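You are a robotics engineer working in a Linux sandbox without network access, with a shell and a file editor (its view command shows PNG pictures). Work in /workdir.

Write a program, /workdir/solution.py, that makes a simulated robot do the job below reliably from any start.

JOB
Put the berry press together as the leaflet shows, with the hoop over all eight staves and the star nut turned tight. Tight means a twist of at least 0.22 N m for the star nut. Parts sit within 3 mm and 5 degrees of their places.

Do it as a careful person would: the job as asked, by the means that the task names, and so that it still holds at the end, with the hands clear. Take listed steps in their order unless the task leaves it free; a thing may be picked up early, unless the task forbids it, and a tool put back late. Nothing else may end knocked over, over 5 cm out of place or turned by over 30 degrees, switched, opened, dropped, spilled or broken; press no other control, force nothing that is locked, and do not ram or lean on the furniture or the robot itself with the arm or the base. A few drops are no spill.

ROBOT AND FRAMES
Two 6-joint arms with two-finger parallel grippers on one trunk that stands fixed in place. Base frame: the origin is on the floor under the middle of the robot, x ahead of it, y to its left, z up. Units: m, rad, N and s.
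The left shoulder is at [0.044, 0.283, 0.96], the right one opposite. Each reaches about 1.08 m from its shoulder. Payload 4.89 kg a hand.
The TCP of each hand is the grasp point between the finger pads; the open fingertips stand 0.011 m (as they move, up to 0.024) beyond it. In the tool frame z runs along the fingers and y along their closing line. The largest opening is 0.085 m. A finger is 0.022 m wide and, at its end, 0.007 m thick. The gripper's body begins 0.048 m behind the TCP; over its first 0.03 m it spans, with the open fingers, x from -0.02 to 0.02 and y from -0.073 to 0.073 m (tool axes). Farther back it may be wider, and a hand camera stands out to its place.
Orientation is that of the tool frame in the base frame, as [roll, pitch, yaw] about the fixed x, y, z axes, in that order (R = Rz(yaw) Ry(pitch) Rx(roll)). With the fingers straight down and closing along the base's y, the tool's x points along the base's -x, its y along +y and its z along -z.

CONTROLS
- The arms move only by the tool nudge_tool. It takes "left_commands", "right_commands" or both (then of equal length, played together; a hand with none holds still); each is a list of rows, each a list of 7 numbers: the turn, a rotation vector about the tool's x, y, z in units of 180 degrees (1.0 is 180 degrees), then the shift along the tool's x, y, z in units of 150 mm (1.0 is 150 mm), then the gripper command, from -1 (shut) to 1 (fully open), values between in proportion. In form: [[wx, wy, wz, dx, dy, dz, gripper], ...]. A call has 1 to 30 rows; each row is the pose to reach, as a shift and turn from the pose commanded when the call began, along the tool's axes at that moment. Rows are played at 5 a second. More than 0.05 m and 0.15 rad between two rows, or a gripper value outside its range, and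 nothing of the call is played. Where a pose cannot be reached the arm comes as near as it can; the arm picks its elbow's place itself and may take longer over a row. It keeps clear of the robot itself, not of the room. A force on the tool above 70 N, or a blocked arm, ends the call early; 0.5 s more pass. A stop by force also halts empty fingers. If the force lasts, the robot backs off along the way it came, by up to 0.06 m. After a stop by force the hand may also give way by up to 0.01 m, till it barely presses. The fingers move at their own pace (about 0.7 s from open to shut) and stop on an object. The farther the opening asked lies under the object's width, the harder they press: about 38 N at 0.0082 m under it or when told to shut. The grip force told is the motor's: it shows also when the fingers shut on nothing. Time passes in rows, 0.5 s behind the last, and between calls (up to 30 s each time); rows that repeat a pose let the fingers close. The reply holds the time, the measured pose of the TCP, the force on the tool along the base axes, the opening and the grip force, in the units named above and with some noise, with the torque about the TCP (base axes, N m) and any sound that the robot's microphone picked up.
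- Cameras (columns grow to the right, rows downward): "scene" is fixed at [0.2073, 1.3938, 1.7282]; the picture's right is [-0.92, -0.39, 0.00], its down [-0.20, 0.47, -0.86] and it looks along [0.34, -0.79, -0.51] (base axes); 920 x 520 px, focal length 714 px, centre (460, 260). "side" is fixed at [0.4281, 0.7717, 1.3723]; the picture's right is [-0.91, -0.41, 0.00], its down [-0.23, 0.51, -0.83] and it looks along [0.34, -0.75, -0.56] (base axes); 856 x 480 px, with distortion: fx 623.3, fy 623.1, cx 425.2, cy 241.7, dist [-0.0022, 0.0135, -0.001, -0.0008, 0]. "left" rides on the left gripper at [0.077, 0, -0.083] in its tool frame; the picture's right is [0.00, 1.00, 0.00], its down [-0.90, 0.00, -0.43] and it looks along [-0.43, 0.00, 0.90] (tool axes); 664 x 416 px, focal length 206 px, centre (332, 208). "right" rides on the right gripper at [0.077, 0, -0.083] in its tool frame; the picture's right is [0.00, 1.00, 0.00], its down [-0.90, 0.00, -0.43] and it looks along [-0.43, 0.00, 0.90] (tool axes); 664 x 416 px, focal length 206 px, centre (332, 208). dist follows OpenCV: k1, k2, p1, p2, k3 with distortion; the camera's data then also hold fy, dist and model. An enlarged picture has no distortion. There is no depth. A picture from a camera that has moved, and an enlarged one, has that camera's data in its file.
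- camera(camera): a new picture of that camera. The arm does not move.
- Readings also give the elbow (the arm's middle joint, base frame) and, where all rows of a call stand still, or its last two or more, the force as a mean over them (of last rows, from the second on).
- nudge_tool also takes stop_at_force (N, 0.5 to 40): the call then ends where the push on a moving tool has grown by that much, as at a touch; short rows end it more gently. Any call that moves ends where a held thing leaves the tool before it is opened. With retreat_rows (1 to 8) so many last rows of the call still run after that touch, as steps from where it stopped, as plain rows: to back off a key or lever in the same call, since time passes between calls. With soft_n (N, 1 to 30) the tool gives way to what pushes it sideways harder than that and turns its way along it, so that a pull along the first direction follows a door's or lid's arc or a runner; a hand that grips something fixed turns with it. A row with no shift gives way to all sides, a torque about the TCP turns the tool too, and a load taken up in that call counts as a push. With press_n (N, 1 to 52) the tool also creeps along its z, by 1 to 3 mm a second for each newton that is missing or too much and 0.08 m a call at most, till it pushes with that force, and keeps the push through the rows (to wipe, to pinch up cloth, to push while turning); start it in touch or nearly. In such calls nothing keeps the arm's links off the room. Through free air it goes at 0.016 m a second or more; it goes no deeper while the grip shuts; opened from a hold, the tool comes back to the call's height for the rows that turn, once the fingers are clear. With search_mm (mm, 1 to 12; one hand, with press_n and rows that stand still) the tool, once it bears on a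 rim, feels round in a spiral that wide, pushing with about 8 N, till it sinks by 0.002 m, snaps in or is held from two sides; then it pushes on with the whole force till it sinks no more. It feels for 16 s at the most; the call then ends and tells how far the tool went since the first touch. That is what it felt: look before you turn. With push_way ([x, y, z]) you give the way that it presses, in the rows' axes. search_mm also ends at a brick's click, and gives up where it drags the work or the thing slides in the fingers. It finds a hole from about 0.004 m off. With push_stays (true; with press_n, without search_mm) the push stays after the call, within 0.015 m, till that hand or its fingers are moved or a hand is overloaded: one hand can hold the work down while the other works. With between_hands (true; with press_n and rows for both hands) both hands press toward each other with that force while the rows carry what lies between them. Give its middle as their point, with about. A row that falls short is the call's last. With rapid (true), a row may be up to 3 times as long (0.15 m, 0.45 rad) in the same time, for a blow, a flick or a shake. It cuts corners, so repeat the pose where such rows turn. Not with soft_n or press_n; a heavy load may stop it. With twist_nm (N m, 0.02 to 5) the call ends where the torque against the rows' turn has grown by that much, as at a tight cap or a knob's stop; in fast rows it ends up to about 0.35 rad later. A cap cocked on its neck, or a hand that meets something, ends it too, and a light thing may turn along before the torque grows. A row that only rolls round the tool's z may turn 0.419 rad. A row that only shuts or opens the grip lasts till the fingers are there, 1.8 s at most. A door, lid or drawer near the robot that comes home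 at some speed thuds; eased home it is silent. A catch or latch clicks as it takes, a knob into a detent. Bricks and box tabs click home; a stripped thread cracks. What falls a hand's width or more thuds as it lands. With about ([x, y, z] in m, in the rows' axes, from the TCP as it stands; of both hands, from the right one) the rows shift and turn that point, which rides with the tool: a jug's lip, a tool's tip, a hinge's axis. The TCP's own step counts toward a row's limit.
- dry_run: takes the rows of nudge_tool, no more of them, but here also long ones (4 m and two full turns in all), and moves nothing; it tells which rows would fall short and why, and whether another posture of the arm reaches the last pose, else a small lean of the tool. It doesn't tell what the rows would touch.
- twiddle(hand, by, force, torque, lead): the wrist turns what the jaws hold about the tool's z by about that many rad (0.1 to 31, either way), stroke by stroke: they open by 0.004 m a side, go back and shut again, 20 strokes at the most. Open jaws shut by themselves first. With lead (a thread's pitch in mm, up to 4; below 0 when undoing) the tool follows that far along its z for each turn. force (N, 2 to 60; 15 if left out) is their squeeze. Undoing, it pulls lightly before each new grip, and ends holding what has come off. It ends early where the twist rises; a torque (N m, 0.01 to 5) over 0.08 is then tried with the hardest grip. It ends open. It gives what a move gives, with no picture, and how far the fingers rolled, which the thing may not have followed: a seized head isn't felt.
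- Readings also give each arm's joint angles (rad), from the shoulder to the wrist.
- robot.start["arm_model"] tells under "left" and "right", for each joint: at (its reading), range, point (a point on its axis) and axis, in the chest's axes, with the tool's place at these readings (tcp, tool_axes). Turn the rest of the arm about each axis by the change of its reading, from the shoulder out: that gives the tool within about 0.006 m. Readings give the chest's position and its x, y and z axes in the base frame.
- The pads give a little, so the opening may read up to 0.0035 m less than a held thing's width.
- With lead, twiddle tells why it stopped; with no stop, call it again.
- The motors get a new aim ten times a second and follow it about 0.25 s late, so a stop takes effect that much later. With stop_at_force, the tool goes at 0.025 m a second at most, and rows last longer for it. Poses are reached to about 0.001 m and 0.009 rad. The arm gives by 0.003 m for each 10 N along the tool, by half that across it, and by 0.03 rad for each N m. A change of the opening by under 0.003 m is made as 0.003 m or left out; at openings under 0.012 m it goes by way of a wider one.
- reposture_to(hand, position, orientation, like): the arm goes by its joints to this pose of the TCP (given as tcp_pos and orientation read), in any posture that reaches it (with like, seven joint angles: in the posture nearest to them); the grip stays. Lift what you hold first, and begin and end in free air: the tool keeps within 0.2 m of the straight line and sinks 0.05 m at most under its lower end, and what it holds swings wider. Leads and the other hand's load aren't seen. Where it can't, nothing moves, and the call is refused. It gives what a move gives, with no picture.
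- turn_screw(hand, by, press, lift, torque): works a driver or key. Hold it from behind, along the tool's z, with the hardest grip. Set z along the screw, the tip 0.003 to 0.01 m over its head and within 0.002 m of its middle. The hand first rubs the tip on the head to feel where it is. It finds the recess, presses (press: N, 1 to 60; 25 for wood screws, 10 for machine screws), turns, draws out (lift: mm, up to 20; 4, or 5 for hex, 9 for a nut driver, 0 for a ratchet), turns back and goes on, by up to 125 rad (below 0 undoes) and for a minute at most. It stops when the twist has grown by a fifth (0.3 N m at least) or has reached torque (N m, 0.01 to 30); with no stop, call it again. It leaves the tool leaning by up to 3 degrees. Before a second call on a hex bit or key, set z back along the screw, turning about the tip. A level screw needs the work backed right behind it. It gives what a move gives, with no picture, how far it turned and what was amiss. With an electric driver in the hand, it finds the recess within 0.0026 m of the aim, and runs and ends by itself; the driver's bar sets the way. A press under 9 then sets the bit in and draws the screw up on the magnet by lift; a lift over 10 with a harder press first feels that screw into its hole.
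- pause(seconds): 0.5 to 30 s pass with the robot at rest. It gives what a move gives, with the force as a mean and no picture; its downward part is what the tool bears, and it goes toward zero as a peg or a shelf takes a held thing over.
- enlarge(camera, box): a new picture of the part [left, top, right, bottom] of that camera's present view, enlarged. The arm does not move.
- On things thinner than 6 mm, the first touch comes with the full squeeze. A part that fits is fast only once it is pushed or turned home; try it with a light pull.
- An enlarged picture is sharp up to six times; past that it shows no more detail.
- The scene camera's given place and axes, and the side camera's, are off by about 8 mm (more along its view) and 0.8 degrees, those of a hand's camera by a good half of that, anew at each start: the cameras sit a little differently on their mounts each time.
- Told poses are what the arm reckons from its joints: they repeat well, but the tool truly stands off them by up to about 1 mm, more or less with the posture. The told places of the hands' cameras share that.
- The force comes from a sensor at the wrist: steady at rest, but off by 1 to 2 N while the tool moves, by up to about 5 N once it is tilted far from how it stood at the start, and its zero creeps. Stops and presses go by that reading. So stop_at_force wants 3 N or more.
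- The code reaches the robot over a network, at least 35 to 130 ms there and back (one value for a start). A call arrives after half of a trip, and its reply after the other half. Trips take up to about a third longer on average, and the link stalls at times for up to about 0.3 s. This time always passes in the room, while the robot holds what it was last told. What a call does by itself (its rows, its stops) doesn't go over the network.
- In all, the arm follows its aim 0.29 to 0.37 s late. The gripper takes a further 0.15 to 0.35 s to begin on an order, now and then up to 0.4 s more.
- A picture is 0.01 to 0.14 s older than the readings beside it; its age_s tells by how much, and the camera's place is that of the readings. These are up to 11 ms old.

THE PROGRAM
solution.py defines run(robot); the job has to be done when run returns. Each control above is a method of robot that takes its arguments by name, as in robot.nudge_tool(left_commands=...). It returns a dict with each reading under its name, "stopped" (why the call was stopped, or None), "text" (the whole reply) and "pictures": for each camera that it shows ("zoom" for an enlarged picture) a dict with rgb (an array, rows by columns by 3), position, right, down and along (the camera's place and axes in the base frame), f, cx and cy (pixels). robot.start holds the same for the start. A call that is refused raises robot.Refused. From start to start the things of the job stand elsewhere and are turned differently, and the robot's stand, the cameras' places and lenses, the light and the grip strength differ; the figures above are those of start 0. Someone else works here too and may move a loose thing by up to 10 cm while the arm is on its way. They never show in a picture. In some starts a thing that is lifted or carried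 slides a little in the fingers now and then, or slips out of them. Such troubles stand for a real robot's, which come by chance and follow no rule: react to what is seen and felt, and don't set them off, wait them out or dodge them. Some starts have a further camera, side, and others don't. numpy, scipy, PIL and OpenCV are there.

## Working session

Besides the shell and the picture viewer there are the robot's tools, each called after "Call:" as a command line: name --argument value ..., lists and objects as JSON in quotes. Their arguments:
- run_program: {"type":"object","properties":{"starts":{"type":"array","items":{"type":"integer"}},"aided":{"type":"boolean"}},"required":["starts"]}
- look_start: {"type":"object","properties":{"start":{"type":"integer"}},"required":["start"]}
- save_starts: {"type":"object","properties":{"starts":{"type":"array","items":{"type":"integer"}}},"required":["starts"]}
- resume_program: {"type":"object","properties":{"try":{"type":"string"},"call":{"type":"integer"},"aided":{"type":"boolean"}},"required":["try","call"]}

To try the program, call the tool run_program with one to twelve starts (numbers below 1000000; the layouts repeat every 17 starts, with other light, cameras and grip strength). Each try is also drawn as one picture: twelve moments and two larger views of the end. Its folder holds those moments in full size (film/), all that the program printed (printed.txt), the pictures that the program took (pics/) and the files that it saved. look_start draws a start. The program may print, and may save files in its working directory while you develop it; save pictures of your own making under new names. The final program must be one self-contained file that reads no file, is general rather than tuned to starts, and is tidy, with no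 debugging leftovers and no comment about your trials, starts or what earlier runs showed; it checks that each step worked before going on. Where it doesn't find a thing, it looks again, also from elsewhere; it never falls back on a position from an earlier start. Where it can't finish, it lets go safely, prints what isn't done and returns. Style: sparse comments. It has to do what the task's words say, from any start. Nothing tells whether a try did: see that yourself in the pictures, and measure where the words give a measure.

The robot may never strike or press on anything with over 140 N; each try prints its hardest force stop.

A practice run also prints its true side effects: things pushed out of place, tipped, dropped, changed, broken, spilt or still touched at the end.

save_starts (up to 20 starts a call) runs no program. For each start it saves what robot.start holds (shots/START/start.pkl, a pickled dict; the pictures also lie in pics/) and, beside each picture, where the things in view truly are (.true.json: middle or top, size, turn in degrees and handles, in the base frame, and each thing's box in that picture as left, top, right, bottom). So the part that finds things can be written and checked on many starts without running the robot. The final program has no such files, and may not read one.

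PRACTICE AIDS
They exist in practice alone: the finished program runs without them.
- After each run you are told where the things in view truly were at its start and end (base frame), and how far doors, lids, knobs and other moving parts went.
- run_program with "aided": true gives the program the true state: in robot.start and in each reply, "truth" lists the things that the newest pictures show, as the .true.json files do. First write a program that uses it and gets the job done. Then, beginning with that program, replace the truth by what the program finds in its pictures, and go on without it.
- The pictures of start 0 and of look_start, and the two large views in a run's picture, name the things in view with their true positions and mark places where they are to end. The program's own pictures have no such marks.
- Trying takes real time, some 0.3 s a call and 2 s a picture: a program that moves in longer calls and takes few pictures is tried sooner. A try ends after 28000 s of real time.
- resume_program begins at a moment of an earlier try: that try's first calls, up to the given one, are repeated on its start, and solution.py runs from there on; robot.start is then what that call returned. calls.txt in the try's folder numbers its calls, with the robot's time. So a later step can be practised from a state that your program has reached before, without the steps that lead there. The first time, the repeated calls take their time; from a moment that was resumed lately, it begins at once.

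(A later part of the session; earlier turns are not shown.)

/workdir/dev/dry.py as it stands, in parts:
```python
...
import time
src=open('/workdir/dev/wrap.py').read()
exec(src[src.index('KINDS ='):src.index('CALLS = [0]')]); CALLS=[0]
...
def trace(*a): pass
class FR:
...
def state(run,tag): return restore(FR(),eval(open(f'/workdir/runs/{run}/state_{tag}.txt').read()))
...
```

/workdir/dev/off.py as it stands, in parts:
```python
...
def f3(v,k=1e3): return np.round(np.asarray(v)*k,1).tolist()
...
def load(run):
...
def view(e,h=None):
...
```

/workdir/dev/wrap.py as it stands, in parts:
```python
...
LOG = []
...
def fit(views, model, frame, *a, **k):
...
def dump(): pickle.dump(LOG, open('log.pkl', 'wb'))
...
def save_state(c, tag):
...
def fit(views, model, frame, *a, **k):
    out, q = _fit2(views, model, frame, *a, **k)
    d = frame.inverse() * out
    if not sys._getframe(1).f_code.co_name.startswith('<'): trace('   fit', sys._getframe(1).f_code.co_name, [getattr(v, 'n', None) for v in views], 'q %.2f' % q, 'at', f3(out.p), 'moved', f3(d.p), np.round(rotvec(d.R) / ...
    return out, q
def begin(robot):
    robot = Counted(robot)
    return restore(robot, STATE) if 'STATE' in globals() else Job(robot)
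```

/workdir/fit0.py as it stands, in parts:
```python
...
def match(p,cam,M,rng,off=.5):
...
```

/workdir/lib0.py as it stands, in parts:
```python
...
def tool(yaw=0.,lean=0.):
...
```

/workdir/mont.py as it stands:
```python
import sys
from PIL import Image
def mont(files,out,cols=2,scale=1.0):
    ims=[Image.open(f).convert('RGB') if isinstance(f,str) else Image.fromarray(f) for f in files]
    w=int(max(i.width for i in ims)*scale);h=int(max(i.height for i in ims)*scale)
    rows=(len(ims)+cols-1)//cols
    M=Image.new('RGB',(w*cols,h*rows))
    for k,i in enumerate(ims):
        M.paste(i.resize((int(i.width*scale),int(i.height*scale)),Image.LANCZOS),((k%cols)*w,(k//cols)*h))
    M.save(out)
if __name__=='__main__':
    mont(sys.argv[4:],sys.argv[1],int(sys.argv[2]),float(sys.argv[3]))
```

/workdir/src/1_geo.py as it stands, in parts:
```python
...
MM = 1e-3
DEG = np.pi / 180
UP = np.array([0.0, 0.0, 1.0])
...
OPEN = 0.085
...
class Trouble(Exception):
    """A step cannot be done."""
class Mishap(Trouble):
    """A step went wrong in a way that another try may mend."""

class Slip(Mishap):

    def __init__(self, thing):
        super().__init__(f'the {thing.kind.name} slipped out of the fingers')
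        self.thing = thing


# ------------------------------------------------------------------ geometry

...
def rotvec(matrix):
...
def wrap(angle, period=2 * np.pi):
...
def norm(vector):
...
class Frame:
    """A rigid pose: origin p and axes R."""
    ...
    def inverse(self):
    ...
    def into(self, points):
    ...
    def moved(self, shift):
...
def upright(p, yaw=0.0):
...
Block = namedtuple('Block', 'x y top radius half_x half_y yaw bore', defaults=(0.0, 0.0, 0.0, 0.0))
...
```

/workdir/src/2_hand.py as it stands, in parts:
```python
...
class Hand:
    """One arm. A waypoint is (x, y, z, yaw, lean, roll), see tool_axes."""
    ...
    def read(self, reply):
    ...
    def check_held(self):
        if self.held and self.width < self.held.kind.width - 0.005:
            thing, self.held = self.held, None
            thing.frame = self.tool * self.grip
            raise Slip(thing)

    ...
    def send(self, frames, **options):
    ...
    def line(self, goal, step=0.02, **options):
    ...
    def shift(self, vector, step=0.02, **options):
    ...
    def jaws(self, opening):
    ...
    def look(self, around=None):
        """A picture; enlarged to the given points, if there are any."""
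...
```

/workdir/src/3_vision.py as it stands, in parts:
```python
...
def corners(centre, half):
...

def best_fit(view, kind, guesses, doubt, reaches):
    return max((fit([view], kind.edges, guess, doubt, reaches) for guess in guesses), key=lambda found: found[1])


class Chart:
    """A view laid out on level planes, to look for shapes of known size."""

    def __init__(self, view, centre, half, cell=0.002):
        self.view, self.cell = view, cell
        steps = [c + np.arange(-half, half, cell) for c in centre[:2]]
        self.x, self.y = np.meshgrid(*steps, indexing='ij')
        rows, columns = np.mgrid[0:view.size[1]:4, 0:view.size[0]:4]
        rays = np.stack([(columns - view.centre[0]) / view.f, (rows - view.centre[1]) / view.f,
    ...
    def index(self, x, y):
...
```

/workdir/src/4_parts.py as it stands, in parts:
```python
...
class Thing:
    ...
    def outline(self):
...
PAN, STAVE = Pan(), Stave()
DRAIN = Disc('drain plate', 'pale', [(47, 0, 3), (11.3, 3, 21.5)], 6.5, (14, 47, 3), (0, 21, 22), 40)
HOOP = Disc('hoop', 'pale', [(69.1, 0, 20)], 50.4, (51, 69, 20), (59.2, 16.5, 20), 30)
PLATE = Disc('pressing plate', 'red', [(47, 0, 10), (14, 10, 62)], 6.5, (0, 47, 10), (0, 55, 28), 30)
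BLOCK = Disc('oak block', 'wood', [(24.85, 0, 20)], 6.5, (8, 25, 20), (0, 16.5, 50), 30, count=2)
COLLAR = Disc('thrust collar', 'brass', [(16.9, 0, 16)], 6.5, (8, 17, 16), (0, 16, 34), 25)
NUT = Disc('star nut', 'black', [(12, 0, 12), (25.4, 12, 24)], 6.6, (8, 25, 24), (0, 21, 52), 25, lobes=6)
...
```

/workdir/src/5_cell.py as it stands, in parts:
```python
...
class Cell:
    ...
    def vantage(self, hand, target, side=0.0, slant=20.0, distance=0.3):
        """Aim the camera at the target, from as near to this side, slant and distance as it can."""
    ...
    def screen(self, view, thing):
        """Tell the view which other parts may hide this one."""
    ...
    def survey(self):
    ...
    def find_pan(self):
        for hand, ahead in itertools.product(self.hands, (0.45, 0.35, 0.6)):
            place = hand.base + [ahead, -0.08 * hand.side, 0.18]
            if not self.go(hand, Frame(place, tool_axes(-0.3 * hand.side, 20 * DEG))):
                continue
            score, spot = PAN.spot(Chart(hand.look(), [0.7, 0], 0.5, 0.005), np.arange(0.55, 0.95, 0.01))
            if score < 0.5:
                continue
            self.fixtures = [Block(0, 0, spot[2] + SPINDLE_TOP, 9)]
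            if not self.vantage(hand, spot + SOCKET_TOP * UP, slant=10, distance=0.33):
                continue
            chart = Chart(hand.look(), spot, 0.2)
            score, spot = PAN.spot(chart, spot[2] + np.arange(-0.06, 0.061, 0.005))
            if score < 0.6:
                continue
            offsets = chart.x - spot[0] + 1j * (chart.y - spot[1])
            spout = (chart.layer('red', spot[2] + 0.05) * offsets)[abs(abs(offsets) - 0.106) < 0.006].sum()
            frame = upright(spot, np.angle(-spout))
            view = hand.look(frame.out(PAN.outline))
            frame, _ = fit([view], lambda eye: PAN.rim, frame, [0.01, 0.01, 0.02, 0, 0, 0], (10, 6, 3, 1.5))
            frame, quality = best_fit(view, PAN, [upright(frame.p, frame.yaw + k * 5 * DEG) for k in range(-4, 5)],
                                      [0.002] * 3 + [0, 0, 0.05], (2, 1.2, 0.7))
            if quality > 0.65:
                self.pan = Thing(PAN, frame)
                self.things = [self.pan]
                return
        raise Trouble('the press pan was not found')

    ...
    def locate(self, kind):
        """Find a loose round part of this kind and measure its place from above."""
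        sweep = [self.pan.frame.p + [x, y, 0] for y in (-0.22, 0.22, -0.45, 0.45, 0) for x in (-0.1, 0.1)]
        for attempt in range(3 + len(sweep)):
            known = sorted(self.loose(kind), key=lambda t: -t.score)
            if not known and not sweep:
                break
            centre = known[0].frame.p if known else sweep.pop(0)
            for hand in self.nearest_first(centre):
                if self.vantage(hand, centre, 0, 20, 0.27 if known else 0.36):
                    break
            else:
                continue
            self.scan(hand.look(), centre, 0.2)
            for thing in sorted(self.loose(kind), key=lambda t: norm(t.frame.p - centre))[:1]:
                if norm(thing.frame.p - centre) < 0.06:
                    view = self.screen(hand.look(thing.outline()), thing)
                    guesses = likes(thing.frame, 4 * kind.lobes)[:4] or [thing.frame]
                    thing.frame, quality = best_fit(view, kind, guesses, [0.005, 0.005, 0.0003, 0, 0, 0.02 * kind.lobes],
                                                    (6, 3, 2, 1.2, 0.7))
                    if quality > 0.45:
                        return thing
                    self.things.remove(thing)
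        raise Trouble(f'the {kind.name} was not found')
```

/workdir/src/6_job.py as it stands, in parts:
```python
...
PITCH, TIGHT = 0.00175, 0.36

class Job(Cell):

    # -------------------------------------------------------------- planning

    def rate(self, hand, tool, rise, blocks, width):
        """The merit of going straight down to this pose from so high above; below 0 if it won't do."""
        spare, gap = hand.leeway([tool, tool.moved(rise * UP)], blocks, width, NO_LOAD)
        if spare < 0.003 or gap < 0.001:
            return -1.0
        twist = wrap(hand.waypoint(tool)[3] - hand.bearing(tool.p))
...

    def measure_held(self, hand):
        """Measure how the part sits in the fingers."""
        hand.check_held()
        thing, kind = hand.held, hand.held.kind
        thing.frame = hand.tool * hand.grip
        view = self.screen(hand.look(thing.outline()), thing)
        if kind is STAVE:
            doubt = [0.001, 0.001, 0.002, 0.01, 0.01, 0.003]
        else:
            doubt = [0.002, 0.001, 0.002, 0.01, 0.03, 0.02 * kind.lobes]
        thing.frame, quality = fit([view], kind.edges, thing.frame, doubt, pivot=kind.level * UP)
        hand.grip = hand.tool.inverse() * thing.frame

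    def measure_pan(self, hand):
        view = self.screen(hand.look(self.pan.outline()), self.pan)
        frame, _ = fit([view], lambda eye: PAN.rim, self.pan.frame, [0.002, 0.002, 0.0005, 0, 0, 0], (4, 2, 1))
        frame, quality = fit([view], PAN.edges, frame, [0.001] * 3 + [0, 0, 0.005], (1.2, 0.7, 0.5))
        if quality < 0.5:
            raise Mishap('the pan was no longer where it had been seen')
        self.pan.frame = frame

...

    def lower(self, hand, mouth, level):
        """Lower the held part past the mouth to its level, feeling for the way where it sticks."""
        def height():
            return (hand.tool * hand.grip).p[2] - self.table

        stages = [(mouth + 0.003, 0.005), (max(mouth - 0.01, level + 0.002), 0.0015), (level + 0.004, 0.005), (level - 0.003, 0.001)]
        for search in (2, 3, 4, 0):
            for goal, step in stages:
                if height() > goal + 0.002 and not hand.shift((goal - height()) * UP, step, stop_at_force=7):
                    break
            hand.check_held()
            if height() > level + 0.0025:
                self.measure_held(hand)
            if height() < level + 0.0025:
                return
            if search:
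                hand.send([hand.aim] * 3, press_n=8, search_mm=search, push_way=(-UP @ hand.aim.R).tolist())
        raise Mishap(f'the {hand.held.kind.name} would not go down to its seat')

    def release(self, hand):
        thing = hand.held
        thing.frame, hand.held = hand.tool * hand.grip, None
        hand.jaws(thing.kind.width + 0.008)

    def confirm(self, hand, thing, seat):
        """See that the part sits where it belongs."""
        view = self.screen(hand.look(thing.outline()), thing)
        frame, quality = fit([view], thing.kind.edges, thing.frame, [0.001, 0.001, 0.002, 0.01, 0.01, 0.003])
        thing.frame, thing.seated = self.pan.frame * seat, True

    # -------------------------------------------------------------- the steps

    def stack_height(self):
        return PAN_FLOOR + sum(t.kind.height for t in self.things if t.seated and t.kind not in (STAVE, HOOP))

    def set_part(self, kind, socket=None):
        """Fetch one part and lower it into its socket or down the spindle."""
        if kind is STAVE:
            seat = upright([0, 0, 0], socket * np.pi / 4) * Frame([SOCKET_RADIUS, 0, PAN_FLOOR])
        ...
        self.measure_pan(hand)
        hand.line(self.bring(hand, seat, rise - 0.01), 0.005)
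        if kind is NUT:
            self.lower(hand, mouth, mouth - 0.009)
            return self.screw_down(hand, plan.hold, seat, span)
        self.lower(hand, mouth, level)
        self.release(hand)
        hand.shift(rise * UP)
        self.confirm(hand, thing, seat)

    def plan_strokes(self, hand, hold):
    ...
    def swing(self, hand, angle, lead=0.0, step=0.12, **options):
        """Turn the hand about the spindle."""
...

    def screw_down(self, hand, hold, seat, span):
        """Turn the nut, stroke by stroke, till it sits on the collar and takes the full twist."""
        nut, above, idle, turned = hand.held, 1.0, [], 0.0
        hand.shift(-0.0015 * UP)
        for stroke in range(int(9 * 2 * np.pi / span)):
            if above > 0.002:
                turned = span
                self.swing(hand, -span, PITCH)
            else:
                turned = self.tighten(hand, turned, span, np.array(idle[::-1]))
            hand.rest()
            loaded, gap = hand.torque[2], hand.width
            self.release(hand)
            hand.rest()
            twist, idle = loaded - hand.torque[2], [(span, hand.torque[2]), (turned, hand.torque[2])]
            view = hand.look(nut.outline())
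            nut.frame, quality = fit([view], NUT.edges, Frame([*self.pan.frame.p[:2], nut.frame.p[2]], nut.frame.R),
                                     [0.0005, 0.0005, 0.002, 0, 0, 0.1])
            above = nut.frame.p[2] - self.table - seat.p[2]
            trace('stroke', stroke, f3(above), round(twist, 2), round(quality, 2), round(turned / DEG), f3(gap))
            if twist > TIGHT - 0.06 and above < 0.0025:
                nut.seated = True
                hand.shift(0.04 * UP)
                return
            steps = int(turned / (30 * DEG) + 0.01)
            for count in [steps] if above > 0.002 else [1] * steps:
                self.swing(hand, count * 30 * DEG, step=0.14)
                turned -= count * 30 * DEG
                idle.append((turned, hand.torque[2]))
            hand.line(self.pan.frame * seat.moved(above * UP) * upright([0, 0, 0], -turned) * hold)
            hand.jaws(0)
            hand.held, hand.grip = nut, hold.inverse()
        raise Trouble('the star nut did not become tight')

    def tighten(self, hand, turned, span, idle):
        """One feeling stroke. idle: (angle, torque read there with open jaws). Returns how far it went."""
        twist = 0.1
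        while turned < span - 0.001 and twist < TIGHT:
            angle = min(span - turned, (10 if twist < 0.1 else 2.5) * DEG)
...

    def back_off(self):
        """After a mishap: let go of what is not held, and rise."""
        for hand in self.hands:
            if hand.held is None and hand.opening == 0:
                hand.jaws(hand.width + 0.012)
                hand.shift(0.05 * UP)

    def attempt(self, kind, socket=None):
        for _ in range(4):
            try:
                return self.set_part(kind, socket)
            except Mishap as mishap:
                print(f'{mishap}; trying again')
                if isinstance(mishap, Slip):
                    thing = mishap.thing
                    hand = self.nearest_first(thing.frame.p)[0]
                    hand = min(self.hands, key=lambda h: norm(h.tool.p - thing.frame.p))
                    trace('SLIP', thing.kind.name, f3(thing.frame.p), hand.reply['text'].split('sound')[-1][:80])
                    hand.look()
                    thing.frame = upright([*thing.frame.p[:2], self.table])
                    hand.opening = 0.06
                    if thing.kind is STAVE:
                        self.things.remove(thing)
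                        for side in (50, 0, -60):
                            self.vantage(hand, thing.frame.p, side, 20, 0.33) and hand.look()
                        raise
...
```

```bash
cd /workdir && cat > /tmp/h1.py <<'E'
exec(open('/workdir/dev/off.py').read().split("if __name__")[0])
import time
for run,n,kind in (('017_start13',29,STAVE),('017_start14',77,BLOCK),('016_start12',25,STAVE),('016_start12',33,STAVE),('017_start18',55,STAVE),('017_start18',51,STAVE),('017_start14',72,BLOCK)):
    L=load(run); e=L[n]; v=view(e); f=e['fits'][0]; first=Frame(*f['first']); (doubt,),k=f['args']
    out=[]; t=time.time()
    for d in (0,.0025,.005,.0075,.01):
        fr,q=fit([v],kind.edges,first.moved(-d*UP),doubt,(2,1.2,.7,.5),pivot=kind.level*UP)
        r=first.inverse()*fr
        out.append((q,f3(first.into(fr.out(kind.level*UP))-kind.level*UP),np.round(rotvec(r.R)/DEG,1).tolist()))
    print(run,n,e['caller'],[round(o[0],2) for o in out],max(out)[1:],round(time.time()-t,1))
E
python3 /tmp/h1.py; grep -ho "sound[^|]*" runs/01[67]*/trace.txt | sort | uniq -c | sort -rn | head; grep -h "thud\|crack\|click" runs/01[67]*/trace.txt | sed -E 's/ t [0-9.]+ n.*w [0-9.]+//' | cut -c1-200 | head
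```

```text
017_start13 29 measure_held [0.86, 0.89, 0.93, 0.78, 0.76] ([0.4, 1.0, -4.7], [0.8, 0.0, 0.0]) 0.1
017_start14 77 measure_held [0.44, 0.83, 0.84, 0.83, 0.48] ([0.6, -0.3, -5.5], [-0.5, -0.2, -0.0]) 0.1
016_start12 25 measure_held [0.91, 0.99, 0.99, 0.8, 0.78] ([0.2, 0.9, -3.6], [0.1, 0.1, -0.0]) 0.1
016_start12 33 measure_held [0.92, 0.99, 0.88, 0.78, 0.78] ([0.2, 1.0, -2.8], [0.3, 0.1, -0.0]) 0.1
017_start18 55 measure_held [0.84, 0.86, 0.78, 0.72, 0.73] ([0.0, -0.3, -2.9], [-0.2, -0.0, 0.0]) 0.1
017_start18 51 confirm [0.95, 0.95, 0.76, 0.75, 0.73] ([0.3, 0.6, 0.1], [-0.3, 0.2, 0.0]) 0.1
200 r attempt/set_part (right hand): the held thing left the tool; the commanded pose is now the measured one NOT OK heard: thudTraceback (most recent call last):
  File "/tmp/h1.py", line 4, in <module>
    L=load(run); e=L[n]; v=view(e); f=e['fits'][0]; first=Frame(*f['first']); (doubt,),k=f['args']
                                                                              ^^^^^^^^
ValueError: too many values to unpack (expected 1)
```

```bash
cd /workdir && cat > /tmp/c1.py <<'E'
exec(open('/workdir/dev/dry.py').read())
import collections
res=collections.defaultdict(list)
for run in sorted(glob.glob('/workdir/runs/017*'))[:9]:
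    run=run.split('/')[-1]; L=load(run); ns=[n for n,e in enumerate(L) if e['caller']=='confirm']
    for k,n in enumerate(ns):
        j=state(run,k+1); prev=state(run,k)
        old=[t.frame.p for t in prev.things if t.seated]
        th=[t for t in j.things if t.seated and not any(norm(t.frame.p-o)<1e-6 for o in old)][0]
        v=j.screen(view(L[n]),th); row=[]
        for dz in (0,.005,.012):
            fr,q=fit([v],th.kind.edges,th.frame.moved(dz*UP),[.0005,.0005,.001,.005,.005,.005],(1.5,1,.7,.5))
            row+=[q,(fr.p[2]-th.frame.p[2])*1e3]
        res[th.kind.name].append(row)
for k,r in res.items():
    r=np.array(r); print(k,len(r),'min',r.min(0).round(2).tolist(),'max',r.max(0).round(2).tolist(),'margin',(r[:,0]-r[:,2]).min().round(2))
E
python3 /tmp/c1.py
```

```text
drain plate 9 min [0.66, -0.16, 0.44, 3.7, 0.4, 11.28] max [0.74, 0.62, 0.61, 4.77, 0.57, 11.96] margin 0.08
oak stave 64 min [0.72, -0.75, 0.59, 3.59, 0.56, 11.8] max [1.0, 0.82, 0.87, 5.43, 0.87, 13.01] margin 0.03
hoop 8 min [0.8, -0.12, 0.29, 1.57, 0.23, 11.38] max [0.87, 0.36, 0.56, 4.02, 0.45, 13.02] margin 0.28
pressing plate 8 min [0.91, -0.83, 0.59, 1.98, 0.47, 11.06] max [0.96, 0.32, 0.91, 4.82, 0.61, 12.54] margin 0.0
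oak block 15 min [0.84, -0.3, 0.49, 4.17, 0.42, 11.36] max [0.96, 0.66, 0.65, 6.02, 0.6, 12.37] margin 0.24
thrust collar 7 min [0.88, -0.65, 0.48, 4.52, 0.39, 11.32] max [0.94, -0.01, 0.6, 5.03, 0.51, 13.16] margin 0.35
```

```bash
cd /workdir && cat > dev/moves.py <<'E'
import sys,re,glob,ast,numpy as np
for run in sorted(glob.glob('/workdir/runs/%s*'%sys.argv[1])):
    try: st=eval(open(run+'/state_0.txt').read())
    except Exception: continue
    pos={}
    for n,f,_,_ in st['things']: pos.setdefault(n,[]).append(np.array(f[0][:2])*1e3)
    out=[]
    for l in open(run+'/trace.txt'):
        if l.startswith('STEP'): name=' '.join(l.split()[2:-1]); step=l.split()[1]
        if l.startswith('SLIP'): out.append('slip')
        m=re.match(r'\s+fit (pick|measure_pan) \[(.*?)\] q ([\d.]+) at (\[.*?\])',l)
        if m and float(m[3])>.5:
            nm=name if m[1]=='pick' else 'press pan'; p=np.array(ast.literal_eval(m[4])[:2])
            d=min([np.linalg.norm(p-o) for o in pos.get(nm,[])] or [-1])
            if d>9 or d<0: out.append(f'{step}:{nm} {d:.0f}')
    if out: print(run.split('/')[-1],out)
E
python3 dev/moves.py 01[67]
```

```text
016_start1 ['10:pressing plate 10']
016_start7 ['0:drain plate 76']
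016_start9 ['12:oak block 89']
017_start1 ['slip', '9:hoop 66', '10:pressing plate 10']
017_start13 ['slip']
017_start18 ['slip']
017_start20 ['0:drain plate 63']
```

```bash
cd /workdir && python3 - <<'E'
s=open('src/6_job.py').read()
a=s.index("    def measure_held(self"); b=s.index("    def measure_pan(self")
s=s[:a]+'''    def measure_held(self, hand):
        """Measure how the part sits in the fingers; it may have slid down in them."""
        hand.check_held()
        thing, kind = hand.held, hand.held.kind
        thing.frame = hand.tool * hand.grip
        view = self.screen(hand.look(thing.outline()), thing)
        if kind is STAVE:
            doubt = [0.001, 0.001, 0.002, 0.01, 0.01, 0.003]
        else:
            doubt = [0.002, 0.001, 0.002, 0.01, 0.03, 0.02 * kind.lobes]
        guesses = [thing.frame.moved(-slide * MM * UP) for slide in (0, 2.5, -2.5, 5, 7.5, 10)]
        thing.frame, quality = best_fit([view], kind.edges, guesses, doubt, (2, 1.2, 0.7, 0.5), kind.level * UP)
        if quality > 0.5:
            hand.grip = hand.tool.inverse() * thing.frame
        return quality > 0.5

'''+s[b:]
a=s.index("    def lower(self"); b=s.index("    def release(self")
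s=s[:a]+'''    def lower(self, hand, mouth, level):
        """Lower the held part past the mouth to its level, feeling for the way where it sticks."""
        def height():
            return (hand.tool * hand.grip).p[2] - self.table

        stages = [(mouth + 0.003, 0.005), (max(mouth - 0.01, level + 0.002), 0.0015),
                  (level + 0.004, 0.005), (level - 0.003, 0.001)]
        for search in (2, 3, 4, 0):
            for goal, step in stages:
                if height() > goal + 0.002 and not hand.shift((goal - height()) * UP, step, stop_at_force=7):
                    break
            hand.check_held()
            if height() > level + 0.0025:
                self.measure_held(hand)
            if height() < level + 0.0025:
                return
            if search:
                hand.send([hand.aim] * 3, press_n=8, search_mm=search, push_way=(-UP @ hand.aim.R).tolist())
        if height() > mouth - 0.008:
            raise Mishap(f'the {hand.held.kind.name} would not go down to its seat')

'''+s[b:]
a=s.index("    def confirm(self"); b=s.index("    # -------------------------------------------------------------- the steps")
s=s[:a]+'''    def confirm(self, hand, thing, seat):
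        """See whether the part sits where it belongs."""
        thing.frame = self.pan.frame * seat
        view = self.screen(hand.look(thing.outline()), thing)
        model = STAVE.above_rack if thing.kind is STAVE else thing.kind.edges
        guesses = [thing.frame.moved(proud * MM * UP) for proud in (0, 4, 7, 10, 14)]
        frame, quality = best_fit([view], model, guesses, [0.0005, 0.0005, 0.001] + [0.005] * 3, (1.5, 1, 0.7, 0.5))
        thing.seated = quality > 0.55 and norm(frame.p - thing.frame.p) < 0.0025
        return thing.seated

'''+s[b:]
s=s.replace('''        self.measure_held(hand)
        self.measure_pan(hand)
''','''        if not self.measure_held(hand):
            raise Mishap(f'the {kind.name} has shifted in the fingers')
        self.measure_pan(hand)
''')
s=s.replace('''        self.confirm(hand, thing, seat)
''','''        if not self.confirm(hand, thing, seat):
            raise Lost(thing, 'does not sit in its place')
''')
a=s.index("    def screw_down(self"); b=s.index("    def back_off(self")
s=s[:a]+'''    def screw_down(self, hand, hold, seat, span):
        """Turn the nut, stroke by stroke, till it sits on the collar and takes the full twist."""
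        nut, above, idle, twists = hand.held, 1.0, [], []
        hand.shift(-0.0015 * UP)
        for stroke in range(int(9 * 2 * np.pi / span)):
            if above > 0.002:
                self.swing(hand, -span, PITCH)
            else:
                self.tighten(hand, idle[::-1], span, twists)
            self.release(hand)
            view = hand.look(nut.outline())
            nut.frame, quality = fit([view], NUT.edges, Frame([*self.pan.frame.p[:2], nut.frame.p[2]], nut.frame.R),
                                     [0.0005, 0.0005, 0.002, 0, 0, 0.1])
            above = nut.frame.p[2] - self.table - seat.p[2]
            trace('stroke', stroke, f3(above), np.round(twists[-8:], 2).tolist(), round(quality, 2))
            if is_tight(twists) and above < 0.0025:
                nut.seated = True
                hand.shift(0.04 * UP)
                return
            idle, steps = [hand.torque[2]], 1 if above > 0.002 else round(span / (30 * DEG))
            for _ in range(steps):
                self.swing(hand, span / steps, step=0.14)
                idle.append(hand.torque[2])
            hand.line(self.pan.frame * seat.moved(above * UP) * hold)
            hand.jaws(0)
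            hand.held, hand.grip = nut, hold.inverse()
        raise Trouble('the star nut did not become tight')

    def tighten(self, hand, idle, span, twists):
        """One stroke that feels the twist. idle: what the sensor reads along it with open jaws."""
        turned = 0.0
        while turned < span - 0.001 and not is_tight(twists):
            angle = min(span - turned, (2.5 if max(twists[-3:], default=0) > 0.12 else 10) * DEG)
            self.swing(hand, -angle, PITCH)
            turned += angle
            twists.append(hand.torque[2] - np.interp(turned, np.linspace(0, span, len(idle)), idle))

'''+s[b:]
s=s.replace('''class Job(Cell):
''','''def is_tight(twists):
    return sum(twist > TIGHT for twist in twists) >= 2


class Job(Cell):
''')
a=s.index("    def attempt(self")
s=s[:a]+'''    def attempt(self, kind, socket=None):
        for _ in range(4):
            try:
                return self.set_part(kind, socket)
            except Mishap as mishap:
                print(f'{mishap}; trying again')
                if isinstance(mishap, Lost):
                    raise
                self.back_off()
        raise Trouble(f'the {kind.name} could not be put in its place')
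'''
open('src/6_job.py','w').write(s)

s=open('src/1_geo.py').read()
a=s.index("class Slip("); b=s.index("# ------------------------------------------------------------------ geometry")
s=s[:a]+'''class Lost(Mishap):
    """A part has to be searched for."""

    def __init__(self, thing, why):
        super().__init__(f'the {thing.kind.name} {why}')
        self.thing = thing


'''+s[b:]
open('src/1_geo.py','w').write(s)
s=open('src/2_hand.py').read()
s=s.replace("raise Slip(thing)","raise Lost(thing, 'slipped out of the fingers')")
open('src/2_hand.py','w').write(s)
s=open('src/3_vision.py').read()
a=s.index("def best_fit("); b=s.index("class Chart")
s=s[:a]+'''def best_fit(views, model, guesses, doubt, reaches, pivot=np.zeros(3)):
    """The best fit from several guesses; the first is kept unless another is clearly better."""
    fits = [fit(views, model, guess, doubt, reaches, pivot=pivot) for guess in guesses]
    return fits[np.argmax([quality + 0.03 * (k == 0) for k, (_, quality) in enumerate(fits)])]


'''+s[b:]
open('src/3_vision.py','w').write(s)
s=open('src/5_cell.py').read()
s=s.replace("best_fit(view, PAN, [upright","best_fit([view], PAN.edges, [upright").replace("best_fit(view, kind, guesses","best_fit([view], kind.edges, guesses")
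open('src/5_cell.py','w').write(s)

s=open('dev/wrap.py').read()
s=s.replace("def begin(robot):",'''_best_fit = best_fit
def best_fit(views, model, guesses, *a, **k):
    out, q = _best_fit(views, model, guesses, *a, **k)
    d = guesses[0].inverse() * out
    trace('   fit', sys._getframe(1).f_code.co_name, [getattr(v, 'n', None) for v in views], 'q %.2f' % q, 'at', f3(out.p), 'moved', f3(d.p), np.round(rotvec(d.R) / DEG, 2).tolist())
    for v in views:
        if hasattr(v, 'n'): LOG[v.n]['fits'].sort(key=lambda f: np.allclose(f['out'][0], out.p, atol=1e-9))
    return out, q
def begin(robot):''').replace("startswith('<'): trace('   fit'","startswith(('<', 'best_fit')): trace('   fit'")
open('dev/wrap.py','w').write(s)
E
cat > dev/dropper.py <<'E'
# dev: forced drops at a random moment of the carry
DROP = dict(at=None)
_send2 = Hand.send
def _dropping_send(self, frames, **o):
    if self.held is None or DROP['at'] is None or 'search_mm' in o or sys._getframe(1).f_code.co_name == 'jaws': return _send2(self, frames, **o)
    if DROP['at'] >= len(frames):
        DROP['at'] -= len(frames); return _send2(self, frames, **o)
    k, DROP['at'] = DROP['at'], None
    frames = frames[:k + 3]
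    rows = [[*(rotvec(self.aim.R.T @ f.R) / np.pi).tolist(), *(self.aim.into(f.p) / 0.15).tolist(), -1 if i < k else min(1, 2 * (self.width + 0.012) / OPEN - 1)] for i, f in enumerate(frames)]
    self.read(self.robot.nudge_tool(**{self.name + '_commands': rows + rows[-1:] * 3})); self.aim = self.tool
    trace('DROP', self.held.kind.name, 'from', f3((frames[k] * self.grip).p), 'width', f3(self.width))
    self.jaws(0)
    return False
Hand.send = _dropping_send
E
cat > dev/t_data.py <<'E'
def run(robot):
    c = begin(robot)
    rng = np.random.default_rng(int(robot.start['left_tcp_pos'][0] * 1e4 + robot.start['right_tcp_pos'][2] * 1e7))
    steps = [(DRAIN, None)] + [(STAVE, k) for k in (7, 0, 1, 6, 2, 5, 3, 4)] + [(k, None) for k in (HOOP, PLATE, BLOCK, BLOCK, COLLAR, NUT)]
    staves = set(rng.choice(range(1, 9), 3, replace=False).tolist()); count = 0
    names = {'hoop': 'basket hoop'}
    try:
        c.survey()
        for n, (kind, socket) in enumerate(steps):
            trace('STEP', n, kind.name, socket)
            for again in range(3):
                DROP['at'] = int(rng.integers(3, 32)) if again < (2 if kind in (PLATE, NUT) else 1) and (kind is not STAVE or n in staves) else None
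                if kind is NUT and again == 2: break
                try:
                    c.attempt(kind, socket); break
                except Lost as lost:
                    thing = lost.thing; hand = min(c.hands, key=lambda h: norm(h.tool.p - thing.frame.p))
                    c.things.remove(thing); hand.opening = OPEN; guess = np.r_[thing.frame.p[:2], c.table]
                    first = len(LOG); cand = []
                    for off in ([0, 0, 0], [-.1, 0, 0], [0, .2, 0], [0, -.2, 0]):
                        if c.vantage(hand, guess + off, 0, 20, 0.38):
                            hand.look()
                            cand = [np.array(t.get('centre', t.get('middle'))) for t in LOG[-1]['truth'] if t['name'] == names.get(kind.name, kind.name)]
                            cand = [p for p in cand if all(norm(p - o.frame.out([0, 0, o.kind.height / 2])) > 0.008 for o in c.things if o.kind is kind)]
                            cand = [p for p in cand if all(norm(p - o) > 0.008 for o in getattr(c, 'gone', []))]
                            if cand: break
                    if not cand: print(n, kind.name, 'not seen'); break
                    p = cand[0]; save_state(c, f'd{count}')
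                    for side in (0, 60, -60):
                        if c.vantage(hand, p, side, 25, 0.28): hand.look(corners(p, [0.08, 0.08, 0.05]))
                    rel = p - c.pan.frame.p
                    print(count, kind.name, list(range(first, len(LOG))), 'from', f3(thing.frame.p - c.pan.frame.p, 1e2), 'to', f3(rel, 1e2)); count += 1
                    if kind is not STAVE and abs(rel[2] - kind.height / 2) < 0.0025 and norm(rel[:2]) > 0.1 + kind.radius:
                        thing.frame = upright([*p[:2], c.table]); c.things.append(thing); continue
                    if kind is not STAVE and norm(rel[:2]) < 0.004:
                        thing.frame, thing.seated = upright(p - kind.height / 2 * UP), True; c.things.append(thing); break
                    c.gone = getattr(c, 'gone', []) + [p]; c.fixtures.append(Block(*p[:2], p[2] + 0.01, 0.02))
                    c.confirm = lambda hand, thing, seat: setattr(thing, 'seated', True) or setattr(thing, 'frame', c.pan.frame * seat) or True
                    break
                except Trouble as t:
                    print(n, t)
                    for h in c.hands:
                        if h.held: c.release(h)
                    break
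    except Exception:
        traceback.print_exc(file=sys.stdout, limit=-2)
    dump()
E
./mk.sh dev/wrap.py dev/dropper.py dev/t_data.py; python3 -c "
import json,glob
print(json.load(open(glob.glob('/workdir/shots/1/pics/*.true.json')[0]))['things'][0])"
```

```text
{'name': 'oak stave', 'centre': [0.617, 0.29, 0.79], 'size': [0.036, 0.008, 0.09], 'yaw': -90.0, 'tilt': 0, 'foot_top_z': [0.745, 0.835], 'box': [290, 178, 315, 205]}
```

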